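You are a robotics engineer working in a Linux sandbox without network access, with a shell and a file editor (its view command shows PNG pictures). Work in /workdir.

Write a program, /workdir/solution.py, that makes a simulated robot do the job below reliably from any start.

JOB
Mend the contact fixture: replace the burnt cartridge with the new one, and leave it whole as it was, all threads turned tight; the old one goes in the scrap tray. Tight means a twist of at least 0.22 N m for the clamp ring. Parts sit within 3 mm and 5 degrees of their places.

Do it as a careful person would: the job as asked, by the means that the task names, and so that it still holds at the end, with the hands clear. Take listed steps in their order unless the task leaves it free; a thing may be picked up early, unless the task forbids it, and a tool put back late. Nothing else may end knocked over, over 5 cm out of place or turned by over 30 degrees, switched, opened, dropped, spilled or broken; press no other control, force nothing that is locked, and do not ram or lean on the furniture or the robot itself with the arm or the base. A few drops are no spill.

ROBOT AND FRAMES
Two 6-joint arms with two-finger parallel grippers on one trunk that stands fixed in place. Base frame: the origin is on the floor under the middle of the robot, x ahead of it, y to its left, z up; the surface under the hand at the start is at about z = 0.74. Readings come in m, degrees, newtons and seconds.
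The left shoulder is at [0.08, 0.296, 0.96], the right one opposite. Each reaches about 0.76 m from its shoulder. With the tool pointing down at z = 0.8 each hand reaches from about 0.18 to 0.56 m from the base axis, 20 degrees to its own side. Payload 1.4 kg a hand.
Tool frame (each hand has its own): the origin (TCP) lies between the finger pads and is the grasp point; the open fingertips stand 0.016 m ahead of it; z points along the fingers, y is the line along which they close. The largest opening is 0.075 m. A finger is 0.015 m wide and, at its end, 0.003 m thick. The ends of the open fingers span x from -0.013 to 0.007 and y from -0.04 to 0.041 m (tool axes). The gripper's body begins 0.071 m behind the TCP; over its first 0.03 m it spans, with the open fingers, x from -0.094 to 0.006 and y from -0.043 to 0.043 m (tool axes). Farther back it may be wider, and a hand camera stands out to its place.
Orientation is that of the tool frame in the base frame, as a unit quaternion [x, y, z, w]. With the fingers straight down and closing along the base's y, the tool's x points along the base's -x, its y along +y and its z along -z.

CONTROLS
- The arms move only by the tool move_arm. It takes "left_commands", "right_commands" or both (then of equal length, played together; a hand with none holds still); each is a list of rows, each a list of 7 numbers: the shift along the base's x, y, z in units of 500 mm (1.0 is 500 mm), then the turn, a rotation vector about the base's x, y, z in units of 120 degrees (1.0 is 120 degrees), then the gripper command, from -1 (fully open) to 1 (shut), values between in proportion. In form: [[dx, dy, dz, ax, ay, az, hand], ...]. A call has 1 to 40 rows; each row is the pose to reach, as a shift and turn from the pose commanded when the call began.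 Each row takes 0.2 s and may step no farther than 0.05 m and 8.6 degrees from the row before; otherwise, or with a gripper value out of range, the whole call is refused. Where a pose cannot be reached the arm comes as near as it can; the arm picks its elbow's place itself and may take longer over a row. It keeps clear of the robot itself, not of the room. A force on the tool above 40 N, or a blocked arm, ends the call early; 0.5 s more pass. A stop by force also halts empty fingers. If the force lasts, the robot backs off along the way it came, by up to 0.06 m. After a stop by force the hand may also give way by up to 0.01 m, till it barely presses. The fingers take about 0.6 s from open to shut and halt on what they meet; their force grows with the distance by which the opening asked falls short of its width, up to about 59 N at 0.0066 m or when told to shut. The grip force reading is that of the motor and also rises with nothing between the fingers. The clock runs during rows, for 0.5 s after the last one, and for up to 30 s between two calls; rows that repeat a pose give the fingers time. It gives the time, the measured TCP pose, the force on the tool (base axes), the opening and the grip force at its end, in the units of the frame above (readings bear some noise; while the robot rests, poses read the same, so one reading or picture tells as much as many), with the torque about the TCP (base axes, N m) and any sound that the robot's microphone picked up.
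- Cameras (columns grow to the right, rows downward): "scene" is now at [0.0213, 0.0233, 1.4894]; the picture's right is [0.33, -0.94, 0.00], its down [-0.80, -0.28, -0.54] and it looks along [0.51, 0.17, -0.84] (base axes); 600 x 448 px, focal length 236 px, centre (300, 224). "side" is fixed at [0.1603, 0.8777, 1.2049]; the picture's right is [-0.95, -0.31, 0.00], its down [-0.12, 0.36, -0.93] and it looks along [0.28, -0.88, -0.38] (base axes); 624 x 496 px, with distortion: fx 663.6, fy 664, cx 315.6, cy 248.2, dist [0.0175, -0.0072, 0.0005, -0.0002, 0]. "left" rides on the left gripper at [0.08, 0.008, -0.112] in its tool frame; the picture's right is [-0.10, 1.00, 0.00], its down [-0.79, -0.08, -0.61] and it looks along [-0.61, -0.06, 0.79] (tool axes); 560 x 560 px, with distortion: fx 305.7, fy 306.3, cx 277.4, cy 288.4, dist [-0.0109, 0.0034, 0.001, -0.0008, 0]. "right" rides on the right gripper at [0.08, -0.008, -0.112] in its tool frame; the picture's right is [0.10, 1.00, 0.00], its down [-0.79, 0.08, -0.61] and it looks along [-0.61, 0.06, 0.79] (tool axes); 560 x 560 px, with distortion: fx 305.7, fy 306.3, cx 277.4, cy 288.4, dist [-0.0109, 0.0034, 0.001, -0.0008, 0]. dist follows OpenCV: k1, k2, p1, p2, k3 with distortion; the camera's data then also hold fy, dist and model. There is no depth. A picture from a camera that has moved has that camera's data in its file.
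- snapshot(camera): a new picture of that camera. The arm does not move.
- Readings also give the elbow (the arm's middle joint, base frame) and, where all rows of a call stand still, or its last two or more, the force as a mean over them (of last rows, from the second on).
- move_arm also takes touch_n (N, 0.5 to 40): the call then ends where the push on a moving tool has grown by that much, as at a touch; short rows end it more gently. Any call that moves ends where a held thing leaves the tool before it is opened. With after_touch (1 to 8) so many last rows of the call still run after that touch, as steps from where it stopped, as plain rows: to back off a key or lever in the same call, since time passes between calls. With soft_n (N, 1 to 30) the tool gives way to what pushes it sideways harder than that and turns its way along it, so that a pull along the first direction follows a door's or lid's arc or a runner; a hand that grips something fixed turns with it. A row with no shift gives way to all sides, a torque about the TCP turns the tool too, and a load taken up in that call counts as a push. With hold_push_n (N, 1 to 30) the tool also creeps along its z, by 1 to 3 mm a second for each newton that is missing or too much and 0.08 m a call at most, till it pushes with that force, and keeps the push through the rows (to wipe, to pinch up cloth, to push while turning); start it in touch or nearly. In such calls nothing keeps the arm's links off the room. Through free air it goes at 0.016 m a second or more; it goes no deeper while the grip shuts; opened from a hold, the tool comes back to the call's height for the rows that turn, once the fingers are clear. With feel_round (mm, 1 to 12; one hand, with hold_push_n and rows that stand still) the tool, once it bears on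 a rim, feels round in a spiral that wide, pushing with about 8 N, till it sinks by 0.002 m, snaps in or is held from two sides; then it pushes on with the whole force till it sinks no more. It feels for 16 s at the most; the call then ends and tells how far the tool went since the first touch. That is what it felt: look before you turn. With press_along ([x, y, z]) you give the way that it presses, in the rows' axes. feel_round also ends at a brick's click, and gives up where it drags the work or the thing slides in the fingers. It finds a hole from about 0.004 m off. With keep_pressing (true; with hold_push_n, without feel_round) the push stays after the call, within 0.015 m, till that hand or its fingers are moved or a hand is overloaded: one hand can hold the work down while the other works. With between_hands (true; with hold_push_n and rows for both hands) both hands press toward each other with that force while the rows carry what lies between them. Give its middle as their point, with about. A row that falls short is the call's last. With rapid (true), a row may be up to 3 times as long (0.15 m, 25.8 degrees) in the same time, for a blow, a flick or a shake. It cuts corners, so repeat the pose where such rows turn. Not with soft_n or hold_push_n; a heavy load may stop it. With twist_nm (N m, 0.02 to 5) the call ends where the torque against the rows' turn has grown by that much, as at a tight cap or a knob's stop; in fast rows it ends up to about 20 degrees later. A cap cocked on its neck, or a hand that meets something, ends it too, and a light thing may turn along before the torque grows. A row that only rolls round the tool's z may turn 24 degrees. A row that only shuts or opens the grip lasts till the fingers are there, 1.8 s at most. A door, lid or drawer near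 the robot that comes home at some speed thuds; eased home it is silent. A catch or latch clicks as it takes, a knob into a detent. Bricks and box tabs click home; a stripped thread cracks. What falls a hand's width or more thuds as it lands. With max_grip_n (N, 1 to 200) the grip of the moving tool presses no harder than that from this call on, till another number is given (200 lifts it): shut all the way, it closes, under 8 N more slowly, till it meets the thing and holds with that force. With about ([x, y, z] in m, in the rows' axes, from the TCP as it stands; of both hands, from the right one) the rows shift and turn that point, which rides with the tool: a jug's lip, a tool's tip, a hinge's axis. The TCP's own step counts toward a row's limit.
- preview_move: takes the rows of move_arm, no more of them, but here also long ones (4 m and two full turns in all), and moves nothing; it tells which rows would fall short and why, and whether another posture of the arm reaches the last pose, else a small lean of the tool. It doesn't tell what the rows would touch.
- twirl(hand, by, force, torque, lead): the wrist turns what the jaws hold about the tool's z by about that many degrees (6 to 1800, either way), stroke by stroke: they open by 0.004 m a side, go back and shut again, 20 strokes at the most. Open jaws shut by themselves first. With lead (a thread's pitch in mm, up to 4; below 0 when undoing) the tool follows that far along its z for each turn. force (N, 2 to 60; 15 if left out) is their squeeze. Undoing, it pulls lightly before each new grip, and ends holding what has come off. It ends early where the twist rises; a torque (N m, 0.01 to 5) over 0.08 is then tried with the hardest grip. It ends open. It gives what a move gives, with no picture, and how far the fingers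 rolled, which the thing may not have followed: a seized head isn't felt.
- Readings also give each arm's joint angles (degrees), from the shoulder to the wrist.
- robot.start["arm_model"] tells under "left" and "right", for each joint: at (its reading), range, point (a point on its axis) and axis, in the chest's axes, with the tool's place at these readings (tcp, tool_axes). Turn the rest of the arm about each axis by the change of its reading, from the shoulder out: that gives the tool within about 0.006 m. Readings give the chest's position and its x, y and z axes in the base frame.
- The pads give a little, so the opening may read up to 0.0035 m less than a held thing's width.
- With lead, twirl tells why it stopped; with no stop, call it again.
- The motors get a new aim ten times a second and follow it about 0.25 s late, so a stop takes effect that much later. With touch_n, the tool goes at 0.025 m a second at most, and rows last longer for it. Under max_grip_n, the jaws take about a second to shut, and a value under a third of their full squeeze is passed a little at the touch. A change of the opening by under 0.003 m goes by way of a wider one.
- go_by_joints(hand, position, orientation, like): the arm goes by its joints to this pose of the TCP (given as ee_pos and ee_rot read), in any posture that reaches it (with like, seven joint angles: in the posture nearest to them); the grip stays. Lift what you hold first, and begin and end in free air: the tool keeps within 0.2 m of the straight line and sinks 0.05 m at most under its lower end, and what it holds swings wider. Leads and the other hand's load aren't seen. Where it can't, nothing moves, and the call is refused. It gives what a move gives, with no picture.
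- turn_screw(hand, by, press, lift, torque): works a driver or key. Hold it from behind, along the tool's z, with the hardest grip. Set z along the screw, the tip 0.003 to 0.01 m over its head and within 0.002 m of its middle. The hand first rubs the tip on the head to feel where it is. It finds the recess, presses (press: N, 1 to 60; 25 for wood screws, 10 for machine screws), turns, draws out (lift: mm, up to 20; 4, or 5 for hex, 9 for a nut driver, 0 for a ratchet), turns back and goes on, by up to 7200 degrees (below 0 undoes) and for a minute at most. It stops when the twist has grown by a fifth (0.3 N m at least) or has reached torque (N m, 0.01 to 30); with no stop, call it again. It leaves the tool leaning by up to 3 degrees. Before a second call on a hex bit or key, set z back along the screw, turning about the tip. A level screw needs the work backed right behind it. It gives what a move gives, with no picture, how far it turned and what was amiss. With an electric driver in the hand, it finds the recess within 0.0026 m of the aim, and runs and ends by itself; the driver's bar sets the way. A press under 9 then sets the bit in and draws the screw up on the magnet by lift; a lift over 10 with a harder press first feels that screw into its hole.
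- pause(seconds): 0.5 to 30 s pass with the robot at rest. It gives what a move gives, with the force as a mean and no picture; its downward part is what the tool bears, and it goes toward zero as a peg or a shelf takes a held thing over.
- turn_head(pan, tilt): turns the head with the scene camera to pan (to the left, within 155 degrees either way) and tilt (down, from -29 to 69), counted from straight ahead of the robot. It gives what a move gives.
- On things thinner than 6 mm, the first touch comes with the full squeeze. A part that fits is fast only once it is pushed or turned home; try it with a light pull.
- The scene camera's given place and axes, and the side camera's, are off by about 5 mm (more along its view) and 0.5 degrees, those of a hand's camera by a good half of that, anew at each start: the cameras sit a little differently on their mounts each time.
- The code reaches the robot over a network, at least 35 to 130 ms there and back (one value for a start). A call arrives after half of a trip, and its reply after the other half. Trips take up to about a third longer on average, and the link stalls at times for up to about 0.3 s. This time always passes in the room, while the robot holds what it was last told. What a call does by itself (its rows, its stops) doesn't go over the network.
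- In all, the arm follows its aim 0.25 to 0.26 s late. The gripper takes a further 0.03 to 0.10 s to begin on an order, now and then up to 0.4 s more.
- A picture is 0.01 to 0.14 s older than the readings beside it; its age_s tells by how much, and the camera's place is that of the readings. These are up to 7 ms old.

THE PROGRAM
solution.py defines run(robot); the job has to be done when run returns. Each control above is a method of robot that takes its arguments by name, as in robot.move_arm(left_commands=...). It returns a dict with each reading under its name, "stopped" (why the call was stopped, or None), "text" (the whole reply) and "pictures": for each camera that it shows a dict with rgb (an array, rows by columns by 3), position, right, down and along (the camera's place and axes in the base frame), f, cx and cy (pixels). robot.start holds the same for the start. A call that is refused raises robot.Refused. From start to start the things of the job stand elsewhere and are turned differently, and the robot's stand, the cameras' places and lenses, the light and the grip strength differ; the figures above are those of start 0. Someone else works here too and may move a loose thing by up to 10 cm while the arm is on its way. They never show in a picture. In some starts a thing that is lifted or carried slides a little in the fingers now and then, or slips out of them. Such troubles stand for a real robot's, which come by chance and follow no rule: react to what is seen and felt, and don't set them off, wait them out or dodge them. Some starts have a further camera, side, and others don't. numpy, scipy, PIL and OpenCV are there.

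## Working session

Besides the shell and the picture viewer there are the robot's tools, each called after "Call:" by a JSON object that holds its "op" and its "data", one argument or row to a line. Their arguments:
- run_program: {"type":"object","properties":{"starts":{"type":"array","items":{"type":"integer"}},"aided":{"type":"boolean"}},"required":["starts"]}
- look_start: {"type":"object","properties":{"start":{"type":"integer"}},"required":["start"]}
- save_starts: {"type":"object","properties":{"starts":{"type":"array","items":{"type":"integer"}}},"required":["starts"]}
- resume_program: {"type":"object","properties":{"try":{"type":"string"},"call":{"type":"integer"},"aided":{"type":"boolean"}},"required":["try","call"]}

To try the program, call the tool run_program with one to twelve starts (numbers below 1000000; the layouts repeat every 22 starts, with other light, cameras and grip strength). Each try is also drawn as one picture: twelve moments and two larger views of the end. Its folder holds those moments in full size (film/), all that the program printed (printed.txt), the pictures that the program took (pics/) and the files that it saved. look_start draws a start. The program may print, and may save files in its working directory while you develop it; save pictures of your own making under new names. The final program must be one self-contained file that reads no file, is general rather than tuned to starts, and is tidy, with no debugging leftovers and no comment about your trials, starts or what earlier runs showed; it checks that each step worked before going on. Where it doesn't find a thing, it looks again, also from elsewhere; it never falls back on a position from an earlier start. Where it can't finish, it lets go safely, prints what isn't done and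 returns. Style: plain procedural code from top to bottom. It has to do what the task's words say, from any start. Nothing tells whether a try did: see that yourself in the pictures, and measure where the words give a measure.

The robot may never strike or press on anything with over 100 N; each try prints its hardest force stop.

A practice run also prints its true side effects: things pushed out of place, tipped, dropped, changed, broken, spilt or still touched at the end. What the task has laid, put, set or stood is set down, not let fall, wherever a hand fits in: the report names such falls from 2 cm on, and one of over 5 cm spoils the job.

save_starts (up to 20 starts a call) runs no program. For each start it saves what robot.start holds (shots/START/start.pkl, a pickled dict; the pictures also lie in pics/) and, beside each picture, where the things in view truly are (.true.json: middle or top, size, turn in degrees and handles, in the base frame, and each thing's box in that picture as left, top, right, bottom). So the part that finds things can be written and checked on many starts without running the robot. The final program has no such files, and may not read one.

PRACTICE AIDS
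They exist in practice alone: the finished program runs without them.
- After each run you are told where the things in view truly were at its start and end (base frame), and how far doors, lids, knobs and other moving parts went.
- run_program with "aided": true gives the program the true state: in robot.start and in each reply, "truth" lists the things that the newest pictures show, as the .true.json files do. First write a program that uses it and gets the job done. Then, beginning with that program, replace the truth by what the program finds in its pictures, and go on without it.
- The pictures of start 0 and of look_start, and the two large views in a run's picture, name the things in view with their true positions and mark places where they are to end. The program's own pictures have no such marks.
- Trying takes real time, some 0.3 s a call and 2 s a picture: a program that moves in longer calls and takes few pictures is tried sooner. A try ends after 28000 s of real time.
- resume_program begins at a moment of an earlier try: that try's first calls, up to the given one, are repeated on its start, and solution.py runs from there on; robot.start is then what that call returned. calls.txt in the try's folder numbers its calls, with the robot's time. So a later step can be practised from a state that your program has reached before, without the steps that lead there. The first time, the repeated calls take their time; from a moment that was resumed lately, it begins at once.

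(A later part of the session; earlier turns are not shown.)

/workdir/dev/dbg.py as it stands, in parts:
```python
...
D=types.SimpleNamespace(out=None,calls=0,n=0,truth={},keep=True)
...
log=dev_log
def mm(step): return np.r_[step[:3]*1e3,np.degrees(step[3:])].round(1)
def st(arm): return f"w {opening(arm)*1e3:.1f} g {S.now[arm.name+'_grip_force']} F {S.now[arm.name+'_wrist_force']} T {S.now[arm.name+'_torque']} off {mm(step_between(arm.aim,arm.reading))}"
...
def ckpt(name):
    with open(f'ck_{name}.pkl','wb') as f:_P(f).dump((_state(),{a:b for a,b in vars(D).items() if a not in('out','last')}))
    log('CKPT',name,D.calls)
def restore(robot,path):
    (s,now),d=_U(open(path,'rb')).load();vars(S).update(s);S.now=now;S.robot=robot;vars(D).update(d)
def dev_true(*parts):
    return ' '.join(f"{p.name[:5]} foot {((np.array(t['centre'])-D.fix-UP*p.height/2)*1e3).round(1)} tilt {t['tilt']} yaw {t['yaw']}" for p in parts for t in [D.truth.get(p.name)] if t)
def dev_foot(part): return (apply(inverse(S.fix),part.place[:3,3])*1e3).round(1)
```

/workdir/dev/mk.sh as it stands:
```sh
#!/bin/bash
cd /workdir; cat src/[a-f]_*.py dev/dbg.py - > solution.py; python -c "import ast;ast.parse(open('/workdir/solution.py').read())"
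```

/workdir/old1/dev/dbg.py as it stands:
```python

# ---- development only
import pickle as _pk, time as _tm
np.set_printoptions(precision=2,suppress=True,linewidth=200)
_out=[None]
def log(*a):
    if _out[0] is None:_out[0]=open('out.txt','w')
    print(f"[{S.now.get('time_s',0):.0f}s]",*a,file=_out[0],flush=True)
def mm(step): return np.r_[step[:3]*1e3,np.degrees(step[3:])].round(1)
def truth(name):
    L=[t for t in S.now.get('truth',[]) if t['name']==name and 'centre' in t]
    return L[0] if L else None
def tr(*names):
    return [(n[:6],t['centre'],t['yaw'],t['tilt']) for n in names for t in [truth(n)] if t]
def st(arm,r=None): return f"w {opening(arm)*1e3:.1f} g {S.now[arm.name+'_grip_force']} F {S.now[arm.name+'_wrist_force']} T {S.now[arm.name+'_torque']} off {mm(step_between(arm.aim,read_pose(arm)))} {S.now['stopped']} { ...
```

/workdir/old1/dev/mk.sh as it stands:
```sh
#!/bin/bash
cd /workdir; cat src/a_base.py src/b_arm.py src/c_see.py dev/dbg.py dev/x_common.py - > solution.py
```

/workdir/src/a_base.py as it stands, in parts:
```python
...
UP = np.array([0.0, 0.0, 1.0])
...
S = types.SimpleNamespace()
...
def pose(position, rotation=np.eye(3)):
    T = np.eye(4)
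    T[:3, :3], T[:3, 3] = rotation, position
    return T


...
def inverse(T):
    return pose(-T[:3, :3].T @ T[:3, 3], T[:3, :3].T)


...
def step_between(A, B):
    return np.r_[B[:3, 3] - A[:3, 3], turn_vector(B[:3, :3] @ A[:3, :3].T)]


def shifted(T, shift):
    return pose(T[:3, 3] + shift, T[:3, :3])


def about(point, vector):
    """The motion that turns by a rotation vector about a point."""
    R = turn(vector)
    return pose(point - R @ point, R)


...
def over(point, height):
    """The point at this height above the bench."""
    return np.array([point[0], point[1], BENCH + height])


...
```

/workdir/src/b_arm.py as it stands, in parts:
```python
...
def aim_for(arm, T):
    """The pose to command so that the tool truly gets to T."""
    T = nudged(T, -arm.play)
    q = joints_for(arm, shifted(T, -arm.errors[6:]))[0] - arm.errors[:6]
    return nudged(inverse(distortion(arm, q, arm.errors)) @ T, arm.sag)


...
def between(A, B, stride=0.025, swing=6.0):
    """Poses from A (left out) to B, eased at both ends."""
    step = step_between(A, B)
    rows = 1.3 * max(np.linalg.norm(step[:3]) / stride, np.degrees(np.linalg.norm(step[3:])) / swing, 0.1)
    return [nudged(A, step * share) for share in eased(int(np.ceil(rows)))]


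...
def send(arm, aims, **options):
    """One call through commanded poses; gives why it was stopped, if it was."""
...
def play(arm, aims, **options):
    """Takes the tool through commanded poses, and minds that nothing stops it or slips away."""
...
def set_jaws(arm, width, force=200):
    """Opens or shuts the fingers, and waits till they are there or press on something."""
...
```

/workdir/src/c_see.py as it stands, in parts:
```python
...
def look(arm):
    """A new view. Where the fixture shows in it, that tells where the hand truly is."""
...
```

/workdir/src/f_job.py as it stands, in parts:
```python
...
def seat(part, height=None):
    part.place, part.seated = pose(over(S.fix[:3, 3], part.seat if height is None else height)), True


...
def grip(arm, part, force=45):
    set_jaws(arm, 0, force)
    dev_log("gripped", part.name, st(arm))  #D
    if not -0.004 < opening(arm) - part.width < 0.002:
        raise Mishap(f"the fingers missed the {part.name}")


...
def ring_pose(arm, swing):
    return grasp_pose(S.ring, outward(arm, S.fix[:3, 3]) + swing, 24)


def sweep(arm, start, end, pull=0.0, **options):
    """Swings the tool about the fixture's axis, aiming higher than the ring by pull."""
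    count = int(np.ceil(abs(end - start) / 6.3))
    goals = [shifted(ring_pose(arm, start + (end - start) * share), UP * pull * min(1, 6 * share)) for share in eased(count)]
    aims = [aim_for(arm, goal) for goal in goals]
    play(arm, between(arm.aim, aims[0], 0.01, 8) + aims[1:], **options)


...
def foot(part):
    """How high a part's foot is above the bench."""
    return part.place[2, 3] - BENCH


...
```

```bash
cd /workdir && cat dev/dbg.py dev/off.py dev/ks.py dev/sheet.py; ls runs; ls runs/015_start2 | head -50
```

```text
# ---- development only
import pickle as _pk, copy as _cp
np.set_printoptions(precision=3,suppress=True,linewidth=200)
D=types.SimpleNamespace(out=None,calls=0,n=0,truth={},keep=True)
def dev_log(*a):
    if D.out is None:D.out=open('out.txt','w')
    print(f"[{S.now.get('time_s',0):.0f}s c{D.calls}]",*a,file=D.out,flush=True)
log=dev_log
def mm(step): return np.r_[step[:3]*1e3,np.degrees(step[3:])].round(1)
def st(arm): return f"w {opening(arm)*1e3:.1f} g {S.now[arm.name+'_grip_force']} F {S.now[arm.name+'_wrist_force']} T {S.now[arm.name+'_torque']} off {mm(step_between(arm.aim,arm.reading))}"
def _truth(r):
    for t in r.get('truth',[]) or []:
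        if 'centre' in t:D.truth[t['name']]=t
def tr(*names): return [(n[:6],t['centre'],t['yaw'],t['tilt']) for n in names for t in [D.truth.get(n)] if t]
def dev_sent(arm,aims,options,r):
    D.calls+=1;D.last=r
    if r['stopped']:log('STOP',arm.name,r['stopped'],st(arm))
    for line in r['text'].split('\n'):
        if any(w in line.lower() for w in('sound','hear','thud','click','crack','short','could not','microphone')):log('TEXT',line[:250])
def dev_snapped(r):
    D.calls+=1;_truth(r)
def dev_look(view,camera,count,share):
    log('look',view.arm.name,f'k{D.n+1}',count,round(share,2),mm(step_between(view.arm.pose,camera@inverse(view.arm.mount))))
def _state():
    return {a:b for a,b in vars(S).items() if a not in('robot','now')},{a:b for a,b in S.now.items() if a not in('pictures','arm_model')}
class _P(_pk.Pickler):
    def persistent_id(self,o): return o.__name__ if isinstance(o,types.FunctionType) and o.__name__ in('blue','brass','red','dark') else None
class _U(_pk.Unpickler):
    def persistent_load(self,n): return globals()[n]
def dev_keep(view):
    D.n+=1;view.n=D.n
    if D.keep:
        with open(f'k{D.n:03d}.pkl','wb') as f:_P(f).dump((_state(),{a:b for a,b in vars(view).items() if a not in('rgb','mask')},D.truth))
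def dev_off(part,T):
    t=D.truth.get(part.name)
    if not t or not hasattr(D,'fix'):return ''
    return f"err {(apply(inverse(S.fix)@T,UP*part.height/2)-(np.array(t['centre'])-D.fix)).round(4)*1e3} tilt {tilt(T):.1f}/{t['tilt']}"
def dev_part(view,part,fit,share,tag):
    log('  ',tag,part.name,round(share,2),(fit[:3,3]-S.fix[:3,3]).round(4)*1e3,dev_off(part,fit),'chg' if part.place is not None else '',mm(step_between(part.place,fit)) if part.place is not None else '')
def dev_box(box,middle,excess):
    t=D.truth.get(box.name)
    log('  ',box.name,np.round(middle,3),'excess',excess,'err',(apply(inverse(S.fix),over(middle,0))[:2]-(np.array(t['centre'])-D.fix)[:2]).round(4)*1e3 if t and hasattr(D,'fix') else '')
def dev_note(tag,arm,target):
    log('  ',tag,mm(step_between(target,arm.pose)),st(arm))
def dev_begin():
    _truth(S.now)
    if 'clamp ring' in D.truth:D.fix=np.array(D.truth['clamp ring']['centre'])*[1,1,0]+UP*.74
def ckpt(name):
    with open(f'ck_{name}.pkl','wb') as f:_P(f).dump((_state(),{a:b for a,b in vars(D).items() if a not in('out','last')}))
    log('CKPT',name,D.calls)
def restore(robot,path):
    (s,now),d=_U(open(path,'rb')).load();vars(S).update(s);S.now=now;S.robot=robot;vars(D).update(d)
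def dev_true(*parts):
    return ' '.join(f"{p.name[:5]} foot {((np.array(t['centre'])-D.fix-UP*p.height/2)*1e3).round(1)} tilt {t['tilt']} yaw {t['yaw']}" for p in parts for t in [D.truth.get(p.name)] if t)
def dev_foot(part): return (apply(inverse(S.fix),part.place[:3,3])*1e3).round(1)
import glob,pickle,sys
sys.path.insert(0,'/workdir/dev')
from sheet import sheet
for f in sorted(glob.glob('/workdir/src/[a-f]_*.py'))+['/workdir/dev/dbg.py']:exec(compile(open(f).read(),f,'exec'))
D.out=sys.stdout;D.keep=False
def loadk(run,n):
    (s,now),v,t=_U(open(f'/workdir/runs/{run}/k{n:03d}.pkl','rb')).load();vars(S).update(s);S.now=now;D.truth=t
    view=types.SimpleNamespace(**v);view.rgb=cv2.GaussianBlur(view.picture["rgb"].astype(np.float32),(0,0),.6);view.mask=gripper_mask(view)
    fresh={p.name:p for p in S.parts};keep=dict(vars(S));name_things()
    for p in S.parts:vars(fresh[p.name]).update({a:b for a,b in vars(p).items() if a not in('place','seated')})
    vars(S).update(keep)
    if 'FIX' in globals():D.fix=FIX[run]
    return view
def gam(rgb,g=.7):return np.ascontiguousarray(((rgb[...,::-1]/255.)**g*255).astype(np.uint8))
def overlay(view,part,T,half=60,sc=4):
    p,cam=view.picture,view.camera
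    e,c=part_edges(view,part,T);u=project(p,cam,e[:,0]);m=np.clip(project(p,cam,apply(T,UP*part.height/2)).astype(int)-half,0,560-2*half)
    im=cv2.resize(gam(p['rgb'][m[1]:m[1]+2*half,m[0]:m[0]+2*half]),None,fx=sc,fy=sc,interpolation=cv2.INTER_CUBIC)
    for x,cc in zip(u,c):cv2.circle(im,tuple(np.round((x-m+.5)*sc-.5).astype(int)),1,(0,255,0) if cc else (255,0,255),-1)
    return im
# ks.py cols scale x0,y0,x1,y1 run n n n ...   (a new run name may come between numbers)
exec(open('/workdir/dev/off.py').read())
n=int(sys.argv[1]);sc=float(sys.argv[2]);c=[int(x) for x in sys.argv[3].split(',')];ims=[]
for a in sys.argv[4:]:
    if not a.isdigit():run=a;continue
    v=loadk(run,int(a));i=gam(v.picture['rgb'][c[1]:c[3],c[0]:c[2]],.75);cv2.putText(i,f'{run[4:]} {a} {v.arm.name}',(2,10),0,.4,(0,255,255));ims.append(i)
sheet(ims,n,'/workdir/v/a.png',sc)
import cv2,numpy as np,sys
def sheet(ims,n,name,sc=1):
    h=max(i.shape[0] for i in ims);w=max(i.shape[1] for i in ims)
    ims=[cv2.copyMakeBorder(i,0,h-i.shape[0],0,w-i.shape[1],0) for i in ims]
    while len(ims)%n: ims.append(np.zeros_like(ims[0]))
    o=np.vstack([np.hstack(ims[i:i+n]) for i in range(0,len(ims),n)])
    cv2.imwrite(name,cv2.resize(o,None,fx=sc,fy=sc,interpolation=cv2.INTER_AREA if sc<1 else cv2.INTER_CUBIC))
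if __name__=='__main__':
    n=int(sys.argv[1]);sc=float(sys.argv[2]);fs=sys.argv[3:];crop=None
    if ',' in fs[0]: crop=[int(x) for x in fs[0].split(',')];fs=fs[1:]
    ims=[]
    for f in fs:
        i=cv2.imread(f)
        if crop:i=i[crop[1]:crop[3],crop[0]:crop[2]].copy()
        cv2.putText(i,f.split('/')[-1][:-4],(3,12),0,0.4,(0,255,255),1);ims.append(i)
    sheet(ims,n,'/workdir/v/a.png',sc)
003_start1
004_start1
004_start18
004_start2
004_start4
004_start5
005_start1
006_start1
007_start1
008_start1
009_start1
010_start2
010_start5
011_start2
012_start2
013_start2
014_start2
015_start2
calls.txt
ck_barrelon.pkl
ck_rest.pkl
ck_ring.pkl
film
film.png
k076.pkl
k077.pkl
k078.pkl
k079.pkl
k080.pkl
k081.pkl
k082.pkl
k083.pkl
k084.pkl
k085.pkl
k086.pkl
k087.pkl
k088.pkl
k089.pkl
k090.pkl
k091.pkl
k092.pkl
k093.pkl
k094.pkl
k095.pkl
k096.pkl
k097.pkl
k098.pkl
k099.pkl
k100.pkl
k101.pkl
k102.pkl
out.txt
pics
printed.txt
solution.py
```

```bash
cd /workdir && tail -60 runs/015_start2/solution.py | sed -n '/def run/,$p'; tail -30 runs/015_start2/out.txt; tail -5 runs/015_start2/calls.txt; grep -n '^ *40[5-9]' runs/015_start2/calls.txt
```

```text
def run(robot):
    restore(robot,'/workdir/runs/013_start2/ck_barrel.pkl');arm=S.right;c=S.fix[:3,3]
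    S.new.mouth,S.barrel.mouth,S.ring.mouth=.05,.068,.087
    try:
        part=S.barrel
        enter(arm,c);glide(arm, carrying_pose(arm, over(S.fix[:3, 3], part.seat + 0.004)))
        bear_down(arm, 0.015);dev_log("  down", dev_foot(part), st(arm));let_go(arm);check_seated(part);ckpt('barrelon')
        arm=bring(S.ring);measure_held(arm);ckpt('ring')
        c=apply(S.barrel.place,UP*.048)
        trial(arm,S.ring,c,[(0,0),(0,0),(1,0),(-1,0),(0,1),(0,-1),(2,0),(-2,0),(0,2),(0,-2)])
        enter(arm,c);glide(arm, carrying_pose(arm, over(S.fix[:3, 3], .056)));bear_down(arm, 0.015)
        measure_held(arm);log('== rest',dev_foot(S.ring),dev_true(S.ring,S.barrel),st(arm));go_home(other(arm));ckpt('rest')
    except Trouble as e:
        log('TROUBLE',e);print(e)
[640s c377] look right k94 141 0.92 [-0.1  0.5 -0.  -0.  -0.1  0. ]
[640s c377]    after [ 3.4  4.  86.4] clamp foot [ 3.   5.  86.5] tilt 1 yaw -148.0 guide foot [ 0.  0. 50.] tilt 0 yaw -93.0 w 44.3 g 39.1 F [3.2, 3.2, 0.9] T [-0.09, 0.06, -0.01] off [ 2.7  0.8  8.3  0.5 -0.7  0.1]
[642s c378]    glide [ 0.2  0.2 -0.8 -0.   0.1  0.1] w 44.3 g 38.3 F [-1.8, -1.9, -0.3] T [0.02, -0.02, 0.0] off [-0.7 -0.4 -0.8 -0.2  0.3  0.2]
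[642s c379]    glide [-1.2 -0.1 -1.8 -0.1  0.2 -0.1] w 44.3 g 39.2 F [-3.7, -2.3, -1.1] T [0.0, -0.03, 0.03] off [-1.9 -0.6 -2.3 -0.3  0.5  0. ]
[649s c381] == off 0 -2 hover [ 2.7 -0.1 93.3]
[650s c382]    plain [ 1.1 -0.9 80.5] w 44.3 g 39.0 F [0.1, 0.8, -0.5] T [-0.02, 0.05, -0.01] off [-0.8  0.3  2.2  0.3  0.1 -0.2]
[653s c384] look right k95 133 0.87 [-0.2 -0.2  0.1 -0.1  0.1 -0. ]
[653s c384]    after [ 0.9 -1.  76.7] clamp foot [ 1.   0.  76.5] tilt 0 yaw -148.0 guide foot [ 1.  0. 50.] tilt 0 yaw -93.0 w 44.3 g 39.0 F [1.0, 0.2, 0.3] T [0.02, 0.04, -0.02] off [-0.7  0.5 -1.7 -0.1  0.3  0. ]
[654s c385]    glide [-1.3  0.7 -4.4 -0.   0.1  0.1] w 44.3 g 39.3 F [4.5, 3.0, -0.8] T [-0.01, 0.02, -0.04] off [-1.3  0.5 -4.7 -0.   0.3 -0. ]
[655s c386]    glide [-0.9 -0.8 -4.6 -0.3  0.4 -0. ] w 44.3 g 38.8 F [0.8, -0.5, -0.7] T [0.01, -0.04, 0.01] off [-1.6 -0.5 -7.5 -0.3  0.6 -0.1]
[656s c387]    glide [ 0.1 -0.8 -1.4 -0.2  0.1 -0.2] w 44.3 g 38.4 F [0.5, -0.7, -1.9] T [0.03, -0.01, 0.01] off [-1.2 -1.  -7.1 -0.4  0.6 -0.2]
[656s c388] look right k96 141 0.92 [ 0.4 -0.7 -0.5  0.1 -0.  -0. ]
[656s c389] look left k97 140 0.95 [-0.6 -0.3  0.1  0.1 -0.1 -0.1]
[656s c389]    held clamp ring 0.96 [ 1.3 -1.1 89.8] err [ 0.3 -1.   0.3] tilt 0.5/1 chg [ 0.3  0.2 -0.3 -0.2 -0.5  0. ]
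[660s c391] look right k98 144 0.94 [-0.3  0.7 -0.1  0.  -0.   0.2]
[660s c391]    line [-0.5  1.1 -0.5 -0.1  0.   0.5] w 44.3 g 39.0 F [4.2, 3.1, 0.4] T [-0.03, 0.04, -0.02] off [-0.2  0.3 -0.8 -0.1  0.2  0.2]
[663s c393] look right k99 141 0.92 [ 0.5 -0.8  0.5  0.  -0.  -0.1]
[663s c393]    line [ 0.1 -1.2 -0.3 -0.2  0.2 -0.2] w 44.3 g 39.6 F [1.5, 0.6, 0.4] T [0.0, 0.04, -0.01] off [ 0.4 -0.5 -0.7 -0.2  0.4 -0.1]
[667s c395] look right k100 142 0.93 [-0.2  0.5 -0.2 -0.   0.   0.1]
[667s c395]    line [-2.2 -0.4 -4.9 -0.2  0.4  0.1] w 44.3 g 38.6 F [0.7, 0.6, -0.4] T [0.0, 0.01, -0.02] off [-1.3 -1.1 -4.6 -0.3  0.6  0. ]
[668s c396]   entered? [ 1.  -0.6 84. ] w 44.3 g 39.6 F [-0.7, -0.8, 0.5] T [-0.03, 0.03, 0.01] off [ 0.3 -1.4  3.5 -0.1  0.4  0.1]
[669s c397]    glide [-0.4 -0.   5.8 -0.1 -0.2 -0. ] w 44.3 g 39.2 F [-0.2, -0.6, -0.5] T [0.02, 0.03, 0.02] off [-0.8 -1.   3.4 -0.2  0.3 -0. ]
[670s c398]    glide [ 0.7 -0.4  1.7 -0.  -0.2 -0.1] w 44.3 g 39.2 F [0.4, 0.9, 0.3] T [-0.01, 0.03, -0.03] off [ 0.1 -1.3  2.7 -0.2  0.2 -0.1]
[672s c399]    glide [ 0.8  0.1  0.2 -0.  -0.2  0. ] w 44.3 g 38.9 F [3.5, 3.5, -0.2] T [-0.05, 0.06, 0.02] off [ 0.6 -1.   2.3 -0.2  0.  -0. ]
[673s c400]    glide [ 0.1  0.2 -0.1  0.  -0.3  0.1] w 44.3 g 39.1 F [-0.8, -0.5, -1.0] T [-0.03, 0.03, 0.01] off [ 0.3 -0.9  2.1 -0.2 -0.2  0. ]
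[677s c405] look right k101 118 0.8 [ 0.8 -0.4  0.4 -0.2  0.1 -0. ]
[677s c406] look left k102 138 0.94 [-0.  -0.1 -0.2 -0.  -0.  -0. ]
[677s c406]    held clamp ring 0.98 [ 0.2 -0.3 46.3] err [ 0.2 -0.3 -0.2] tilt 0.1/0 chg [-0.3 -0.3  0.2  0.2  0.1  0. ]
[677s c406] == rest [ 0.2 -0.3 46.3] clamp foot [ 0.   0.  46.5] tilt 0 yaw -148.0 guide foot [ 0.  0. 50.] tilt 0 yaw -93.0 w 44.3 g 38.8 F [-0.5, -0.8, 3.4] T [0.14, 0.0, 0.02] off [-0.1 -0.5  8.  -0.2 -0.1  0. ]
[681s c407] CKPT rest 407
403 676.0 s move_arm
404 677.0 s move_arm
405 677.1 s snapshot
406 677.5 s snapshot
407 680.7 s move_arm
405:405 677.1 s snapshot
406:406 677.5 s snapshot
407:407 680.7 s move_arm
```

```bash
cd /workdir && dev/mk.sh <<'E'
def run(robot):
    restore(robot,'/workdir/runs/015_start2/ck_rest.pkl');arm=S.right;c=S.fix[:3,3];ring=S.ring
    S.ring.mouth=.086
    try:
        look(arm);log('start',dev_true(ring))
        for k in range(4):
            aims=[about(c,-UP*np.radians(5*i))@arm.aim for i in (1,2,3)]
            s=send(arm,aims,twist_nm=.25);look(arm);log('first',s,dev_foot(ring),dev_true(ring),st(arm))
        play(arm, between(arm.aim, arm.reading, 0.004))
        arm.held=None;arm.sag=np.zeros(6);seat(ring,.046)
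        for k in range(14):
            set_jaws(arm,ring.width+.022);sweep(arm,-60,60);grip(arm,ring)
            if k==7:ckpt('k7')
            s=None
            for a in range(60,-60,-30):
                aims=[aim_for(arm,shifted(ring_pose(arm,a-5*i),-.003*UP)) for i in range(1,7)]
                s=send(arm,aims,twist_nm=.25)
                log('   ',a,st(arm))
                if s:break
            look(arm);log('stroke',k,s,dev_true(ring),st(arm))
            if s:
                log(D.last['text']);ckpt('tight');break
            seat(ring,max(foot(ring)-.0005,.042))
    except Trouble as e:
        log('TROUBLE',e);print(e)
E
```

```text
(no output)
```

Call:
{"op": "resume_program", "data": {
  "try": "015_start2",
  "call": 407,
  "aided": true
}}

```text
start 2: the program ran to its end; ended at 830 s after 81 calls; force stops 0; side effects: contact ring is still touched; picture: runs/016_start2/film.png
truly, at the start (base frame, m): new cartridge middle [0.388, -0.041, 0.76], turned -151.0 degrees; guide barrel middle [0.48, 0.0, 0.814], turned -90.0 degrees; clamp ring middle [0.48, 0.0, 0.79], turned -90.0 degrees; scrap tray top [0.49, 0.2, 0.744], turned -90.0 degrees; scrap tray middle [0.49, 0.2, 0.754], turned -90.0 degrees; spares holder middle [0.49, -0.18, 0.749], turned -90.0 degrees
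truly, at the end (base frame, m): new cartridge middle [0.48, 0.0, 0.794], turned -160.0 degrees; guide barrel middle [0.48, 0.0, 0.814], turned -93.0 degrees; clamp ring middle [0.48, 0.0, 0.79], turned -156.0 degrees; burnt cartridge middle [0.502, 0.198, 0.764], turned -68.0 degrees; scrap tray top [0.49, 0.2, 0.744], turned -90.0 degrees; spares holder middle [0.49, -0.18, 0.749], turned -90.0 degrees; scrap tray middle [0.49, 0.2, 0.754], turned -90.0 degrees; leaflet middle [0.855, -0.013, 0.873], turned -88.0 degrees
```

```bash
cd /workdir && grep -v -e glide -e '] look' runs/016_start2/out.txt | cut -c1-220
```

```text
[681s c408] start clamp foot [ 0.   0.  46.5] tilt 0 yaw -148.0
[682s c410] first None [ 0.1  0.1 46. ] clamp foot [ 0.   0.  46.5] tilt 0 yaw -162.0 w 44.3 g 39.0 F [-1.2, 0.6, 4.0] T [-0.05, -0.05, 0.05] off [-8.1 -1.3  8.2 -0.4  1.3  0.7]
[684s c412] first None [-0.3  0.1 46. ] clamp foot [ 0.   0.  46.5] tilt 0 yaw -177.0 w 44.3 g 38.5 F [0.5, 1.7, 3.8] T [0.2, 0.04, 0.07] off [-16.6   2.5   8.2  -0.1   3.2   1.5]
[686s c414] first None [-0.7  0.2 46.1] clamp foot [ 0.   0.  46.5] tilt 0 yaw 169.0 w 44.3 g 38.8 F [-10.0, -4.8, 3.7] T [0.54, -0.16, 0.06] off [-24.2   7.8   8.1   0.9   4.8   2.1]
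[687s c416] first None [-0.7  0.3 46. ] clamp foot [ 0.   0.  46.5] tilt 0 yaw 154.0 w 44.3 g 38.1 F [-9.7, -1.5, 3.0] T [0.34, -0.2, 0.03] off [-29.7  14.8   7.9   2.3   5.6   2.6]
[698s c420] gripped clamp ring w 44.2 g 39.9 F [1.2, 1.4, 0.1] T [-0.1, 0.3, 0.03] off [-1.9  1.2  0.4  0.   0.3  0. ]
[700s c421]     60 w 44.2 g 40.6 F [-2.3, -0.4, 0.8] T [-0.09, -0.34, 0.1] off [-1.7  1.3  3.3  0.1  0.6  0.5]
[702s c422]     30 w 44.2 g 39.5 F [-3.3, -1.6, 2.0] T [-0.04, -0.16, 0.03] off [-2.   1.5  2.9  0.3  0.7  0.5]
[704s c423]     0 w 44.2 g 40.3 F [0.9, 1.8, 0.7] T [0.03, -0.08, 0.08] off [-2.9  2.8  3.4  0.6  0.5  0.7]
[706s c424]     -30 w 44.2 g 39.4 F [0.1, 1.4, 0.0] T [0.2, -0.07, 0.07] off [-3.5  3.5  3.3  0.8  0.5  0.7]
[706s c425] stroke 0 None clamp foot [ 0.   0.  45.5] tilt 0 yaw 35.0 w 44.2 g 39.4 F [0.1, 1.4, 0.0] T [0.2, -0.07, 0.07] off [-3.3  3.3  3.2  0.7  0.6  0.6]
[714s c428] gripped clamp ring w 43.8 g 40.4 F [-0.3, -1.1, 0.4] T [-0.02, 0.01, 0.02] off [ 0.3  0.9  2.3  0.1 -0.1 -0.2]
[716s c429]     60 w 43.8 g 40.0 F [-1.8, 0.0, 3.4] T [-0.01, -0.42, 0.04] off [0.9 1.5 5.1 0.6 0.1 0.6]
[718s c430]     30 w 43.8 g 40.2 F [-0.3, -0.5, 1.7] T [0.02, 0.03, 0.06] off [ 1.2  1.3  5.1  0.4 -0.3  0.5]
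[720s c431]     0 w 43.8 g 39.8 F [-1.9, 0.0, 0.6] T [-0.16, 0.0, 0.06] off [ 1.4  0.3  5.2  0.4 -0.5  0.6]
[722s c432]     -30 w 43.8 g 40.6 F [-2.1, -2.4, 1.3] T [0.07, -0.06, 0.09] off [ 0.8 -0.1  4.9  0.  -0.1  0.1]
[722s c433] stroke 1 None clamp foot [ 0.   0.  45.5] tilt 0 yaw -85.0 w 43.8 g 40.6 F [-2.1, -2.4, 1.3] T [0.07, -0.06, 0.09] off [ 0.7 -0.3  4.8  0.1 -0.   0.1]
[730s c436] gripped clamp ring w 44.2 g 40.1 F [4.4, 4.1, 0.2] T [-0.18, 0.12, 0.04] off [ 0.7  2.   1.7  0.1 -0.3  0.1]
[732s c437]     60 w 44.2 g 39.5 F [1.2, 0.3, 1.9] T [-0.19, -0.06, 0.04] off [ 1.7  1.8  3.9  0.4 -0.2  0.7]
[734s c438]     30 w 44.2 g 40.0 F [2.6, 1.5, 2.4] T [-0.25, 0.03, 0.04] off [ 2.5  1.4  3.9  0.5 -0.4  0.4]
[735s c439]     0 w 44.2 g 40.0 F [-1.9, -1.7, 0.9] T [-0.06, -0.15, 0.03] off [ 2.6  0.3  3.6  0.1 -0.7  0.2]
[737s c440]     -30 w 44.2 g 39.9 F [-5.9, -4.6, 0.4] T [-0.04, -0.15, 0.01] off [ 3.  -2.6  3.1 -0.3 -0.6  0.3]
[737s c441] stroke 2 None clamp foot [ 0.   0.  44.5] tilt 0 yaw 155.0 w 44.2 g 39.9 F [-5.9, -4.6, 0.4] T [-0.04, -0.15, 0.01] off [ 2.  -1.1  3.5 -0.4 -0.5  0.4]
[746s c444] gripped clamp ring w 44.0 g 39.9 F [-0.8, -0.2, 0.3] T [0.08, -0.11, -0.02] off [ 1.2  1.4  0.3  0.1 -0.2 -0.1]
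[747s c445]     60 w 44.0 g 39.4 F [0.1, 1.9, 2.9] T [-0.21, -0.14, 0.06] off [ 2.9  2.   3.5  0.6 -0.4  0.4]
[749s c446]     30 w 44.0 g 39.1 F [3.7, 3.1, 2.0] T [-0.25, 0.11, 0.02] off [ 3.1  1.7  3.8  0.5 -0.8  0.4]
[751s c447]     0 w 44.0 g 39.7 F [0.0, 0.9, 0.6] T [-0.34, 0.09, 0.05] off [ 3.3 -0.   3.2  0.1 -0.8  0.8]
[753s c448]     -30 w 44.0 g 39.3 F [3.0, 1.4, 0.7] T [-0.28, 0.28, 0.03] off [ 2.8 -1.5  3.4 -0.1 -0.6  0.5]
[753s c449] stroke 3 None clamp foot [ 0.   0.  44.5] tilt 0 yaw 34.0 w 44.0 g 39.3 F [3.0, 1.4, 0.7] T [-0.28, 0.28, 0.03] off [ 2.7 -1.6  2.8 -0.2 -0.5  0.5]
[761s c452] gripped clamp ring w 43.8 g 40.1 F [-5.8, -2.8, 0.5] T [0.09, -0.25, -0.08] off [ 1.3  1.8  0.7  0.  -0.1 -0. ]
[763s c453]     60 w 43.8 g 39.3 F [2.6, 1.7, 2.2] T [-0.13, 0.01, 0.06] off [ 2.4  3.2  4.4  0.8 -0.4  0.5]
[765s c454]     30 w 43.8 g 39.5 F [-3.2, -1.6, 0.7] T [-0.16, -0.28, 0.04] off [ 3.7  1.5  3.8  0.8 -0.6  0.6]
[767s c455]     0 w 43.8 g 39.7 F [-3.7, -2.5, -0.2] T [-0.27, -0.04, 0.03] off [ 3.9  0.1  3.8  0.3 -0.9  0.2]
[768s c456]     -30 w 43.8 g 38.8 F [1.2, -1.1, 0.2] T [-0.04, 0.15, 0.05] off [ 3.2 -1.4  4.6 -0.1 -0.7  0.5]
[768s c457] stroke 4 None clamp foot [ 0.   0.  43.5] tilt 0 yaw -84.0 w 43.8 g 38.8 F [1.2, -1.1, 0.2] T [-0.04, 0.15, 0.05] off [ 2.9 -1.2  4.1 -0.2 -0.6  0.5]
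[777s c460] gripped clamp ring w 44.2 g 39.9 F [0.1, 0.7, 0.3] T [-0.09, 0.4, 0.0] off [ 0.9  1.8  2.3  0.2 -0.2  0. ]
[779s c461]     60 w 44.2 g 40.1 F [3.7, 2.1, 3.4] T [-0.22, -0.09, 0.06] off [ 3.7  1.   5.9  0.5 -0.2  0.6]
[780s c462]     30 w 44.2 g 39.8 F [-0.6, -1.4, 0.6] T [-0.14, -0.22, 0.0] off [ 3.7  1.   5.1  0.4 -0.6  0.6]
[782s c463]     0 w 44.2 g 39.6 F [-2.0, -1.2, 0.3] T [-0.27, -0.09, 0.03] off [ 4.  -0.7  5.   0.2 -1.   0.5]
[784s c464]     -30 w 44.2 g 40.0 F [-3.9, -3.9, -0.1] T [-0.01, -0.1, 0.06] off [ 3.  -1.9  4.7 -0.2 -0.6 -0. ]
[784s c465] stroke 5 None clamp foot [ 0.   0.  43.5] tilt 0 yaw 156.0 w 44.2 g 40.0 F [-3.9, -3.9, -0.1] T [-0.01, -0.1, 0.06] off [ 2.8 -1.7  5.  -0.2 -0.6 -0. ]
[793s c468] gripped clamp ring w 44.2 g 40.3 F [-3.4, -1.0, 0.7] T [0.03, -0.41, 0.0] off [ 1.7  1.8  0.5  0.1 -0.3  0.1]
[794s c469]     60 w 44.2 g 39.6 F [5.1, 2.3, 1.5] T [0.09, 0.45, 0.08] off [ 2.7  3.5  4.2  0.7 -0.7  0.5]
[796s c470]     30 w 44.0 g 39.8 F [0.6, 0.7, 2.8] T [-0.25, -0.02, 0.04] off [ 4.1  1.7  3.6  0.6 -0.8  0.4]
[798s c471]     0 w 44.0 g 39.5 F [0.6, -0.7, 0.7] T [-0.07, 0.1, 0.09] off [ 4.4 -0.   3.4  0.1 -1.   0.2]
[800s c472]     -30 w 44.0 g 39.4 F [-3.8, -5.6, -0.1] T [0.01, -0.19, 0.09] off [ 4.2 -2.9  3.  -0.2 -0.8  0.2]
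[800s c473] stroke 6 None clamp foot [ 0.   0.  42.5] tilt 0 yaw 35.0 w 44.0 g 39.4 F [-3.8, -5.6, -0.1] T [0.01, -0.19, 0.09] off [ 3.8 -2.4  3.2 -0.3 -0.8  0.3]
[809s c476] gripped clamp ring w 44.0 g 39.7 F [-1.9, 0.2, 0.3] T [0.17, -0.54, 0.0] off [ 1.3  2.  -0.1  0.1 -0.2  0.1]
[809s c476] CKPT k7 476
[810s c477]     60 w 44.0 g 39.7 F [-4.9, -3.5, -0.2] T [0.08, -0.39, 0.04] off [ 3.2  1.6  2.5  0.7 -0.3  0.1]
[812s c478]     30 w 43.8 g 39.3 F [0.6, -0.2, 0.9] T [-0.08, -0.03, 0.07] off [ 3.5  2.1  2.9  0.4 -0.7  0.2]
[814s c479]     0 w 43.8 g 39.5 F [-2.4, -2.2, 0.2] T [-0.09, -0.16, 0.08] off [ 4.   0.2  2.8  0.1 -0.8  0.3]
[816s c480]     -30 w 43.8 g 39.4 F [-5.1, -4.2, -0.5] T [0.06, -0.08, 0.04] off [ 3.1 -1.7  2.5 -0.4 -0.8  0.3]
[816s c481] stroke 7 None clamp foot [ 0.   0.  42.5] tilt 0 yaw -85.0 w 43.8 g 39.4 F [-5.1, -4.2, -0.5] T [0.06, -0.08, 0.04] off [ 3.3 -1.7  2.7 -0.4 -0.7 -0. ]
[824s c484] gripped clamp ring w 44.2 g 39.7 F [0.4, 1.2, 0.4] T [0.01, -0.3, -0.05] off [ 1.6  2.5  1.8 -0.  -0.5 -0.1]
[826s c485]     60 w 44.2 g 39.9 F [5.3, 2.1, 1.9] T [0.0, 0.34, 0.09] off [ 2.7  4.1  5.   0.6 -0.6  0.5]
[828s c486]     30 w 44.2 g 39.9 F [-2.4, -1.7, 2.9] T [-0.11, -0.14, 0.09] off [ 5.4  1.1  4.3  0.6 -0.8  0.2]
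[830s c487] STOP right stopped in row 4 (right hand): the torque grew by the amount asked; the commanded pose is now the measured one w 44.2 g 40.6 F [-0.3, -0.7, 0.6] T [0.29, 0.03, -0.04] off [0. 0. 0. 0. 0. 0.]
[830s c487]     0 w 44.2 g 40.6 F [-0.3, -0.7, 0.6] T [0.29, 0.03, -0.04] off [0. 0. 0. 0. 0. 0.]
[830s c488] stroke 8 stopped in row 4 (right hand): the torque grew by the amount asked; the commanded pose is now the measured one clamp foot [ 0.   0.  41.5] tilt 0 yaw -156.0 w 44.2 g 40.6 F [-0.3, -0.7, 0.6] T [0.29,
[830s c488] time_s: 830.0
left_ee_pos: [0.2958, 0.3268, 0.9576]
left_ee_rot: [0.129, 0.976, -0.033, 0.172]
left_wrist_force: [-1.0, 0.0, 0.3]
left_torque: [0.02, 0.01, -0.01]
left_gripper_width: 0.0438
left_grip_force: 0.0
left_joint angles: [-8.8, -15.5, 0.0, 122.7, 54.7, 81.0, -22.5]
left_elbow: [0.0099, 0.292, 1.2141]
right_ee_pos: [0.4806, 0.0046, 0.804]
right_ee_rot: [-0.194, 0.955, 0.045, 0.219]
right_wrist_force: [-0.3, -0.7, 0.6]
right_torque: [0.29, 0.03, -0.04]
right_gripper_width: 0.0442
right_grip_force: 40.6
right_joint angles: [36.8, 49.6, 0.0, 75.3, 29.9, 96.0, 12.4]
right_elbow: [0.2371, -0.1681, 1.1313]
right joints allow a turn about the tool's z of: [110.0, -130.0]
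chest position: [-0.0001, 0.0001, 0.96]
chest axes: [[1.0, 0.0, 0.0], [0.0, 1.0, 0.0], [0.0, 0.0, 1.0]]
head pan, tilt: [21.1, 61.1]
stopped in row 4 (right hand): the torque grew by the amount asked; the commanded pose is now the measured one
[830s c488] CKPT tight 488
```

```bash
cd /workdir
dev/mk.sh <<'E'
def run(robot):
    restore(robot,'/workdir/runs/016_start2/ck_tight.pkl');arm=S.right;c=S.fix[:3,3];ring=S.ring;D.keep=False
    try:
        centre=(arm.reading@inverse(arm.pose)@pose(over(c,.05)))[:3,3];r0=arm.reading.copy();a0=arm.aim.copy()
        for k in range(1,31):
            aim=about(centre,-UP*np.radians(k*1.5))@a0
            s=send(arm,[aim]*4)
            if k%2==0:look(arm)
            log(k*1.5,'turned',mm(step_between(r0,arm.reading))[5],dev_true(ring)[-10:],st(arm))
    except Trouble as e:
        log('TROUBLE',e);print(e)
E
```

```text
(no output)
```

Call:
{"op": "resume_program", "data": {
  "try": "016_start2",
  "call": 488,
  "aided": true
}}

```text
start 2: the program ran to its end; ended at 877 s after 45 calls; force stops 0; side effects: contact ring is still touched; picture: runs/017_start2/film.png
truly, at the start (base frame, m): new cartridge middle [0.388, -0.041, 0.76], turned -151.0 degrees; guide barrel middle [0.48, 0.0, 0.814], turned -90.0 degrees; clamp ring middle [0.48, 0.0, 0.79], turned -90.0 degrees; scrap tray top [0.49, 0.2, 0.744], turned -90.0 degrees; scrap tray middle [0.49, 0.2, 0.754], turned -90.0 degrees; spares holder middle [0.49, -0.18, 0.749], turned -90.0 degrees
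truly, at the end (base frame, m): guide barrel middle [0.48, 0.0, 0.814], turned -93.0 degrees; clamp ring middle [0.48, 0.0, 0.79], turned -175.0 degrees; burnt cartridge middle [0.502, 0.198, 0.764], turned -68.0 degrees; scrap tray top [0.49, 0.2, 0.744], turned -90.0 degrees; spares holder middle [0.49, -0.18, 0.749], turned -90.0 degrees; scrap tray middle [0.49, 0.2, 0.754], turned -90.0 degrees; leaflet middle [0.855, -0.013, 0.873], turned -88.0 degrees
```

```bash
cd /workdir && grep -v -e glide -e '] look' runs/017_start2/out.txt | cut -c1-220
```

```text
[832s c489] 1.5 turned -0.2 yaw -156.0 w 44.2 g 39.7 F [-0.5, -0.4, 0.9] T [0.14, 0.05, 0.06] off [ 0.3 -0.2 -0.4 -0.2  0.1  1.3]
[833s c491] 3.0 turned -0.6 yaw -157.0 w 44.2 g 39.6 F [-0.7, -1.2, -0.3] T [0.12, 0.0, 0.21] off [-0.3  0.  -0.5 -0.3  0.1  2.4]
[835s c492] 4.5 turned -1.7 yaw -157.0 w 44.2 g 39.9 F [-0.9, -0.3, -0.6] T [-0.17, 0.0, 0.26] off [ 0.2 -0.1 -0.3 -0.1 -0.   2.8]
[836s c494] 6.0 turned -3.1 yaw -159.0 w 44.2 g 39.4 F [-1.1, -0.3, -0.4] T [-0.17, 0.03, 0.24] off [-0.3 -0.1 -0.6 -0.3 -0.1  2.9]
[838s c495] 7.5 turned -4.5 yaw -159.0 w 44.2 g 39.8 F [0.8, -2.1, 0.7] T [0.34, 0.09, 0.38] off [ 0.1  0.1 -0.3 -0.4  0.   3. ]
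[839s c497] 9.0 turned -5.6 yaw -161.0 w 44.2 g 40.4 F [-0.8, 0.0, -0.7] T [-0.12, 0.01, 0.34] off [-0.2  0.3 -0.6 -0.4  0.1  3.4]
[841s c498] 10.5 turned -7.0 yaw -161.0 w 44.2 g 39.6 F [-1.4, -1.3, -1.4] T [-0.14, 0.0, 0.34] off [ 0.2 -0.2 -0.4 -0.4  0.1  3.5]
[842s c500] 12.0 turned -8.5 yaw -162.0 w 44.2 g 39.5 F [-1.5, -1.7, -1.1] T [-0.04, 0.03, 0.32] off [ 0.1  0.1 -0.5 -0.6  0.2  3.5]
[844s c501] 13.5 turned -10.1 yaw -162.0 w 44.2 g 39.5 F [0.9, 0.0, 0.5] T [-0.16, 0.0, 0.35] off [ 0.2 -0.5 -0.2 -0.7  0.2  3.3]
[846s c503] 15.0 turned -12.0 yaw -163.0 w 44.0 g 38.4 F [-1.7, -1.5, -1.1] T [-0.08, -0.02, 0.26] off [-0.5 -0.7 -0.3 -0.5  0.5  3. ]
[847s c504] 16.5 turned -13.5 yaw -163.0 w 43.8 g 38.3 F [-1.1, -2.2, -0.6] T [0.29, 0.02, 0.37] off [-0.3 -0.2 -0.2 -0.4  0.3  3. ]
[849s c506] 18.0 turned -14.9 yaw -163.0 w 43.8 g 37.2 F [-0.7, -3.1, 0.0] T [0.23, 0.01, 0.35] off [-0.2  0.2 -0.5 -0.4  0.4  3.1]
[850s c507] 19.5 turned -15.9 yaw -163.0 w 43.8 g 37.1 F [0.5, -1.0, -0.5] T [0.07, 0.13, 0.43] off [ 0.   0.1 -0.1 -0.4  0.5  3.6]
[852s c509] 21.0 turned -16.9 yaw -165.0 w 43.8 g 36.8 F [0.2, -1.3, -0.7] T [0.13, 0.06, 0.47] off [-0.2  0.4 -0.3 -0.4  0.4  4.1]
[854s c510] 22.5 turned -18.5 yaw -165.0 w 43.8 g 37.2 F [0.4, -1.6, 0.3] T [0.35, 0.07, 0.54] off [ 0.1  0.1 -0.2 -0.4  0.5  4. ]
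[855s c512] 24.0 turned -19.6 yaw -167.0 w 43.8 g 37.5 F [0.3, -2.1, -0.2] T [0.31, 0.11, 0.58] off [-0.2  0.3 -0.3 -0.5  0.4  4.4]
[857s c513] 25.5 turned -21.2 yaw -167.0 w 43.8 g 36.9 F [0.3, -3.5, 0.1] T [0.22, 0.05, 0.57] off [-0.1  0.1 -0.2 -0.6  0.7  4.3]
[858s c515] 27.0 turned -22.5 yaw -169.0 w 43.8 g 37.4 F [-0.8, -1.0, 0.9] T [0.13, 0.08, 0.62] off [-0.2  0.2 -0.4 -0.6  0.7  4.5]
[860s c516] 28.5 turned -23.7 yaw -169.0 w 43.7 g 37.2 F [-0.6, -1.7, -1.9] T [-0.17, 0.16, 0.57] off [-0.4  0.1  0.  -0.7  0.7  4.8]
[861s c518] 30.0 turned -25.1 yaw -170.0 w 43.7 g 37.4 F [0.3, -1.2, -0.1] T [-0.13, 0.2, 0.6] off [-0.7  0.2 -0.1 -0.9  0.8  4.9]
[863s c519] 31.5 turned -26.2 yaw -170.0 w 43.7 g 37.0 F [-2.6, -5.1, -0.7] T [0.04, 0.15, 0.81] off [-0.7  0.2 -0.2 -0.8  0.6  5.3]
[864s c521] 33.0 turned -27.6 yaw -172.0 w 43.8 g 37.0 F [0.8, -1.4, -0.3] T [-0.19, 0.29, 0.73] off [-0.6  0.2 -0.3 -0.9  0.9  5.4]
[866s c522] 34.5 turned -28.8 yaw -172.0 w 43.8 g 37.3 F [1.2, -1.4, -0.4] T [-0.16, 0.2, 0.82] off [-0.4  0.1  0.1 -0.9  0.8  5.7]
[868s c524] 36.0 turned -30.2 yaw -174.0 w 43.8 g 37.4 F [0.5, -1.7, 0.2] T [-0.09, 0.23, 0.83] off [-0.4 -0.  -0.2 -1.   1.   5.8]
[869s c525] 37.5 turned -31.7 yaw -174.0 w 43.8 g 38.4 F [0.1, -1.5, 0.2] T [0.0, 0.15, 0.8] off [-0.1  0.1  0.  -0.8  0.6  5.7]
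[871s c527] 39.0 turned -33.6 yaw -174.0 w 44.2 g 38.9 F [1.1, -1.8, 1.1] T [0.13, 0.15, 0.81] off [ 0.5  0.2  0.  -0.8  0.8  5.4]
[872s c528] 40.5 turned -35.5 yaw -174.0 w 44.2 g 38.7 F [0.2, -2.6, 0.3] T [-0.01, 0.14, 0.67] off [ 1.3 -0.   0.1 -0.6  0.7  5. ]
[874s c530] 42.0 turned -37.3 yaw -175.0 w 44.2 g 39.8 F [-0.4, -2.3, -0.1] T [0.08, 0.04, 0.69] off [ 1.5 -0.2  0.1 -0.6  0.5  4.7]
[876s c531] 43.5 turned -39.7 yaw -175.0 w 44.2 g 39.6 F [0.6, -2.8, 0.6] T [0.05, -0.01, 0.5] off [ 2.1 -0.6  0.3 -0.6 -0.1  3.8]
[877s c533] 45.0 turned -42.1 yaw -175.0 w 44.2 g 39.4 F [-0.5, -2.5, 0.2] T [0.06, -0.03, 0.43] off [ 3.  -0.9  0.3 -0.7 -0.1  2.9]
```

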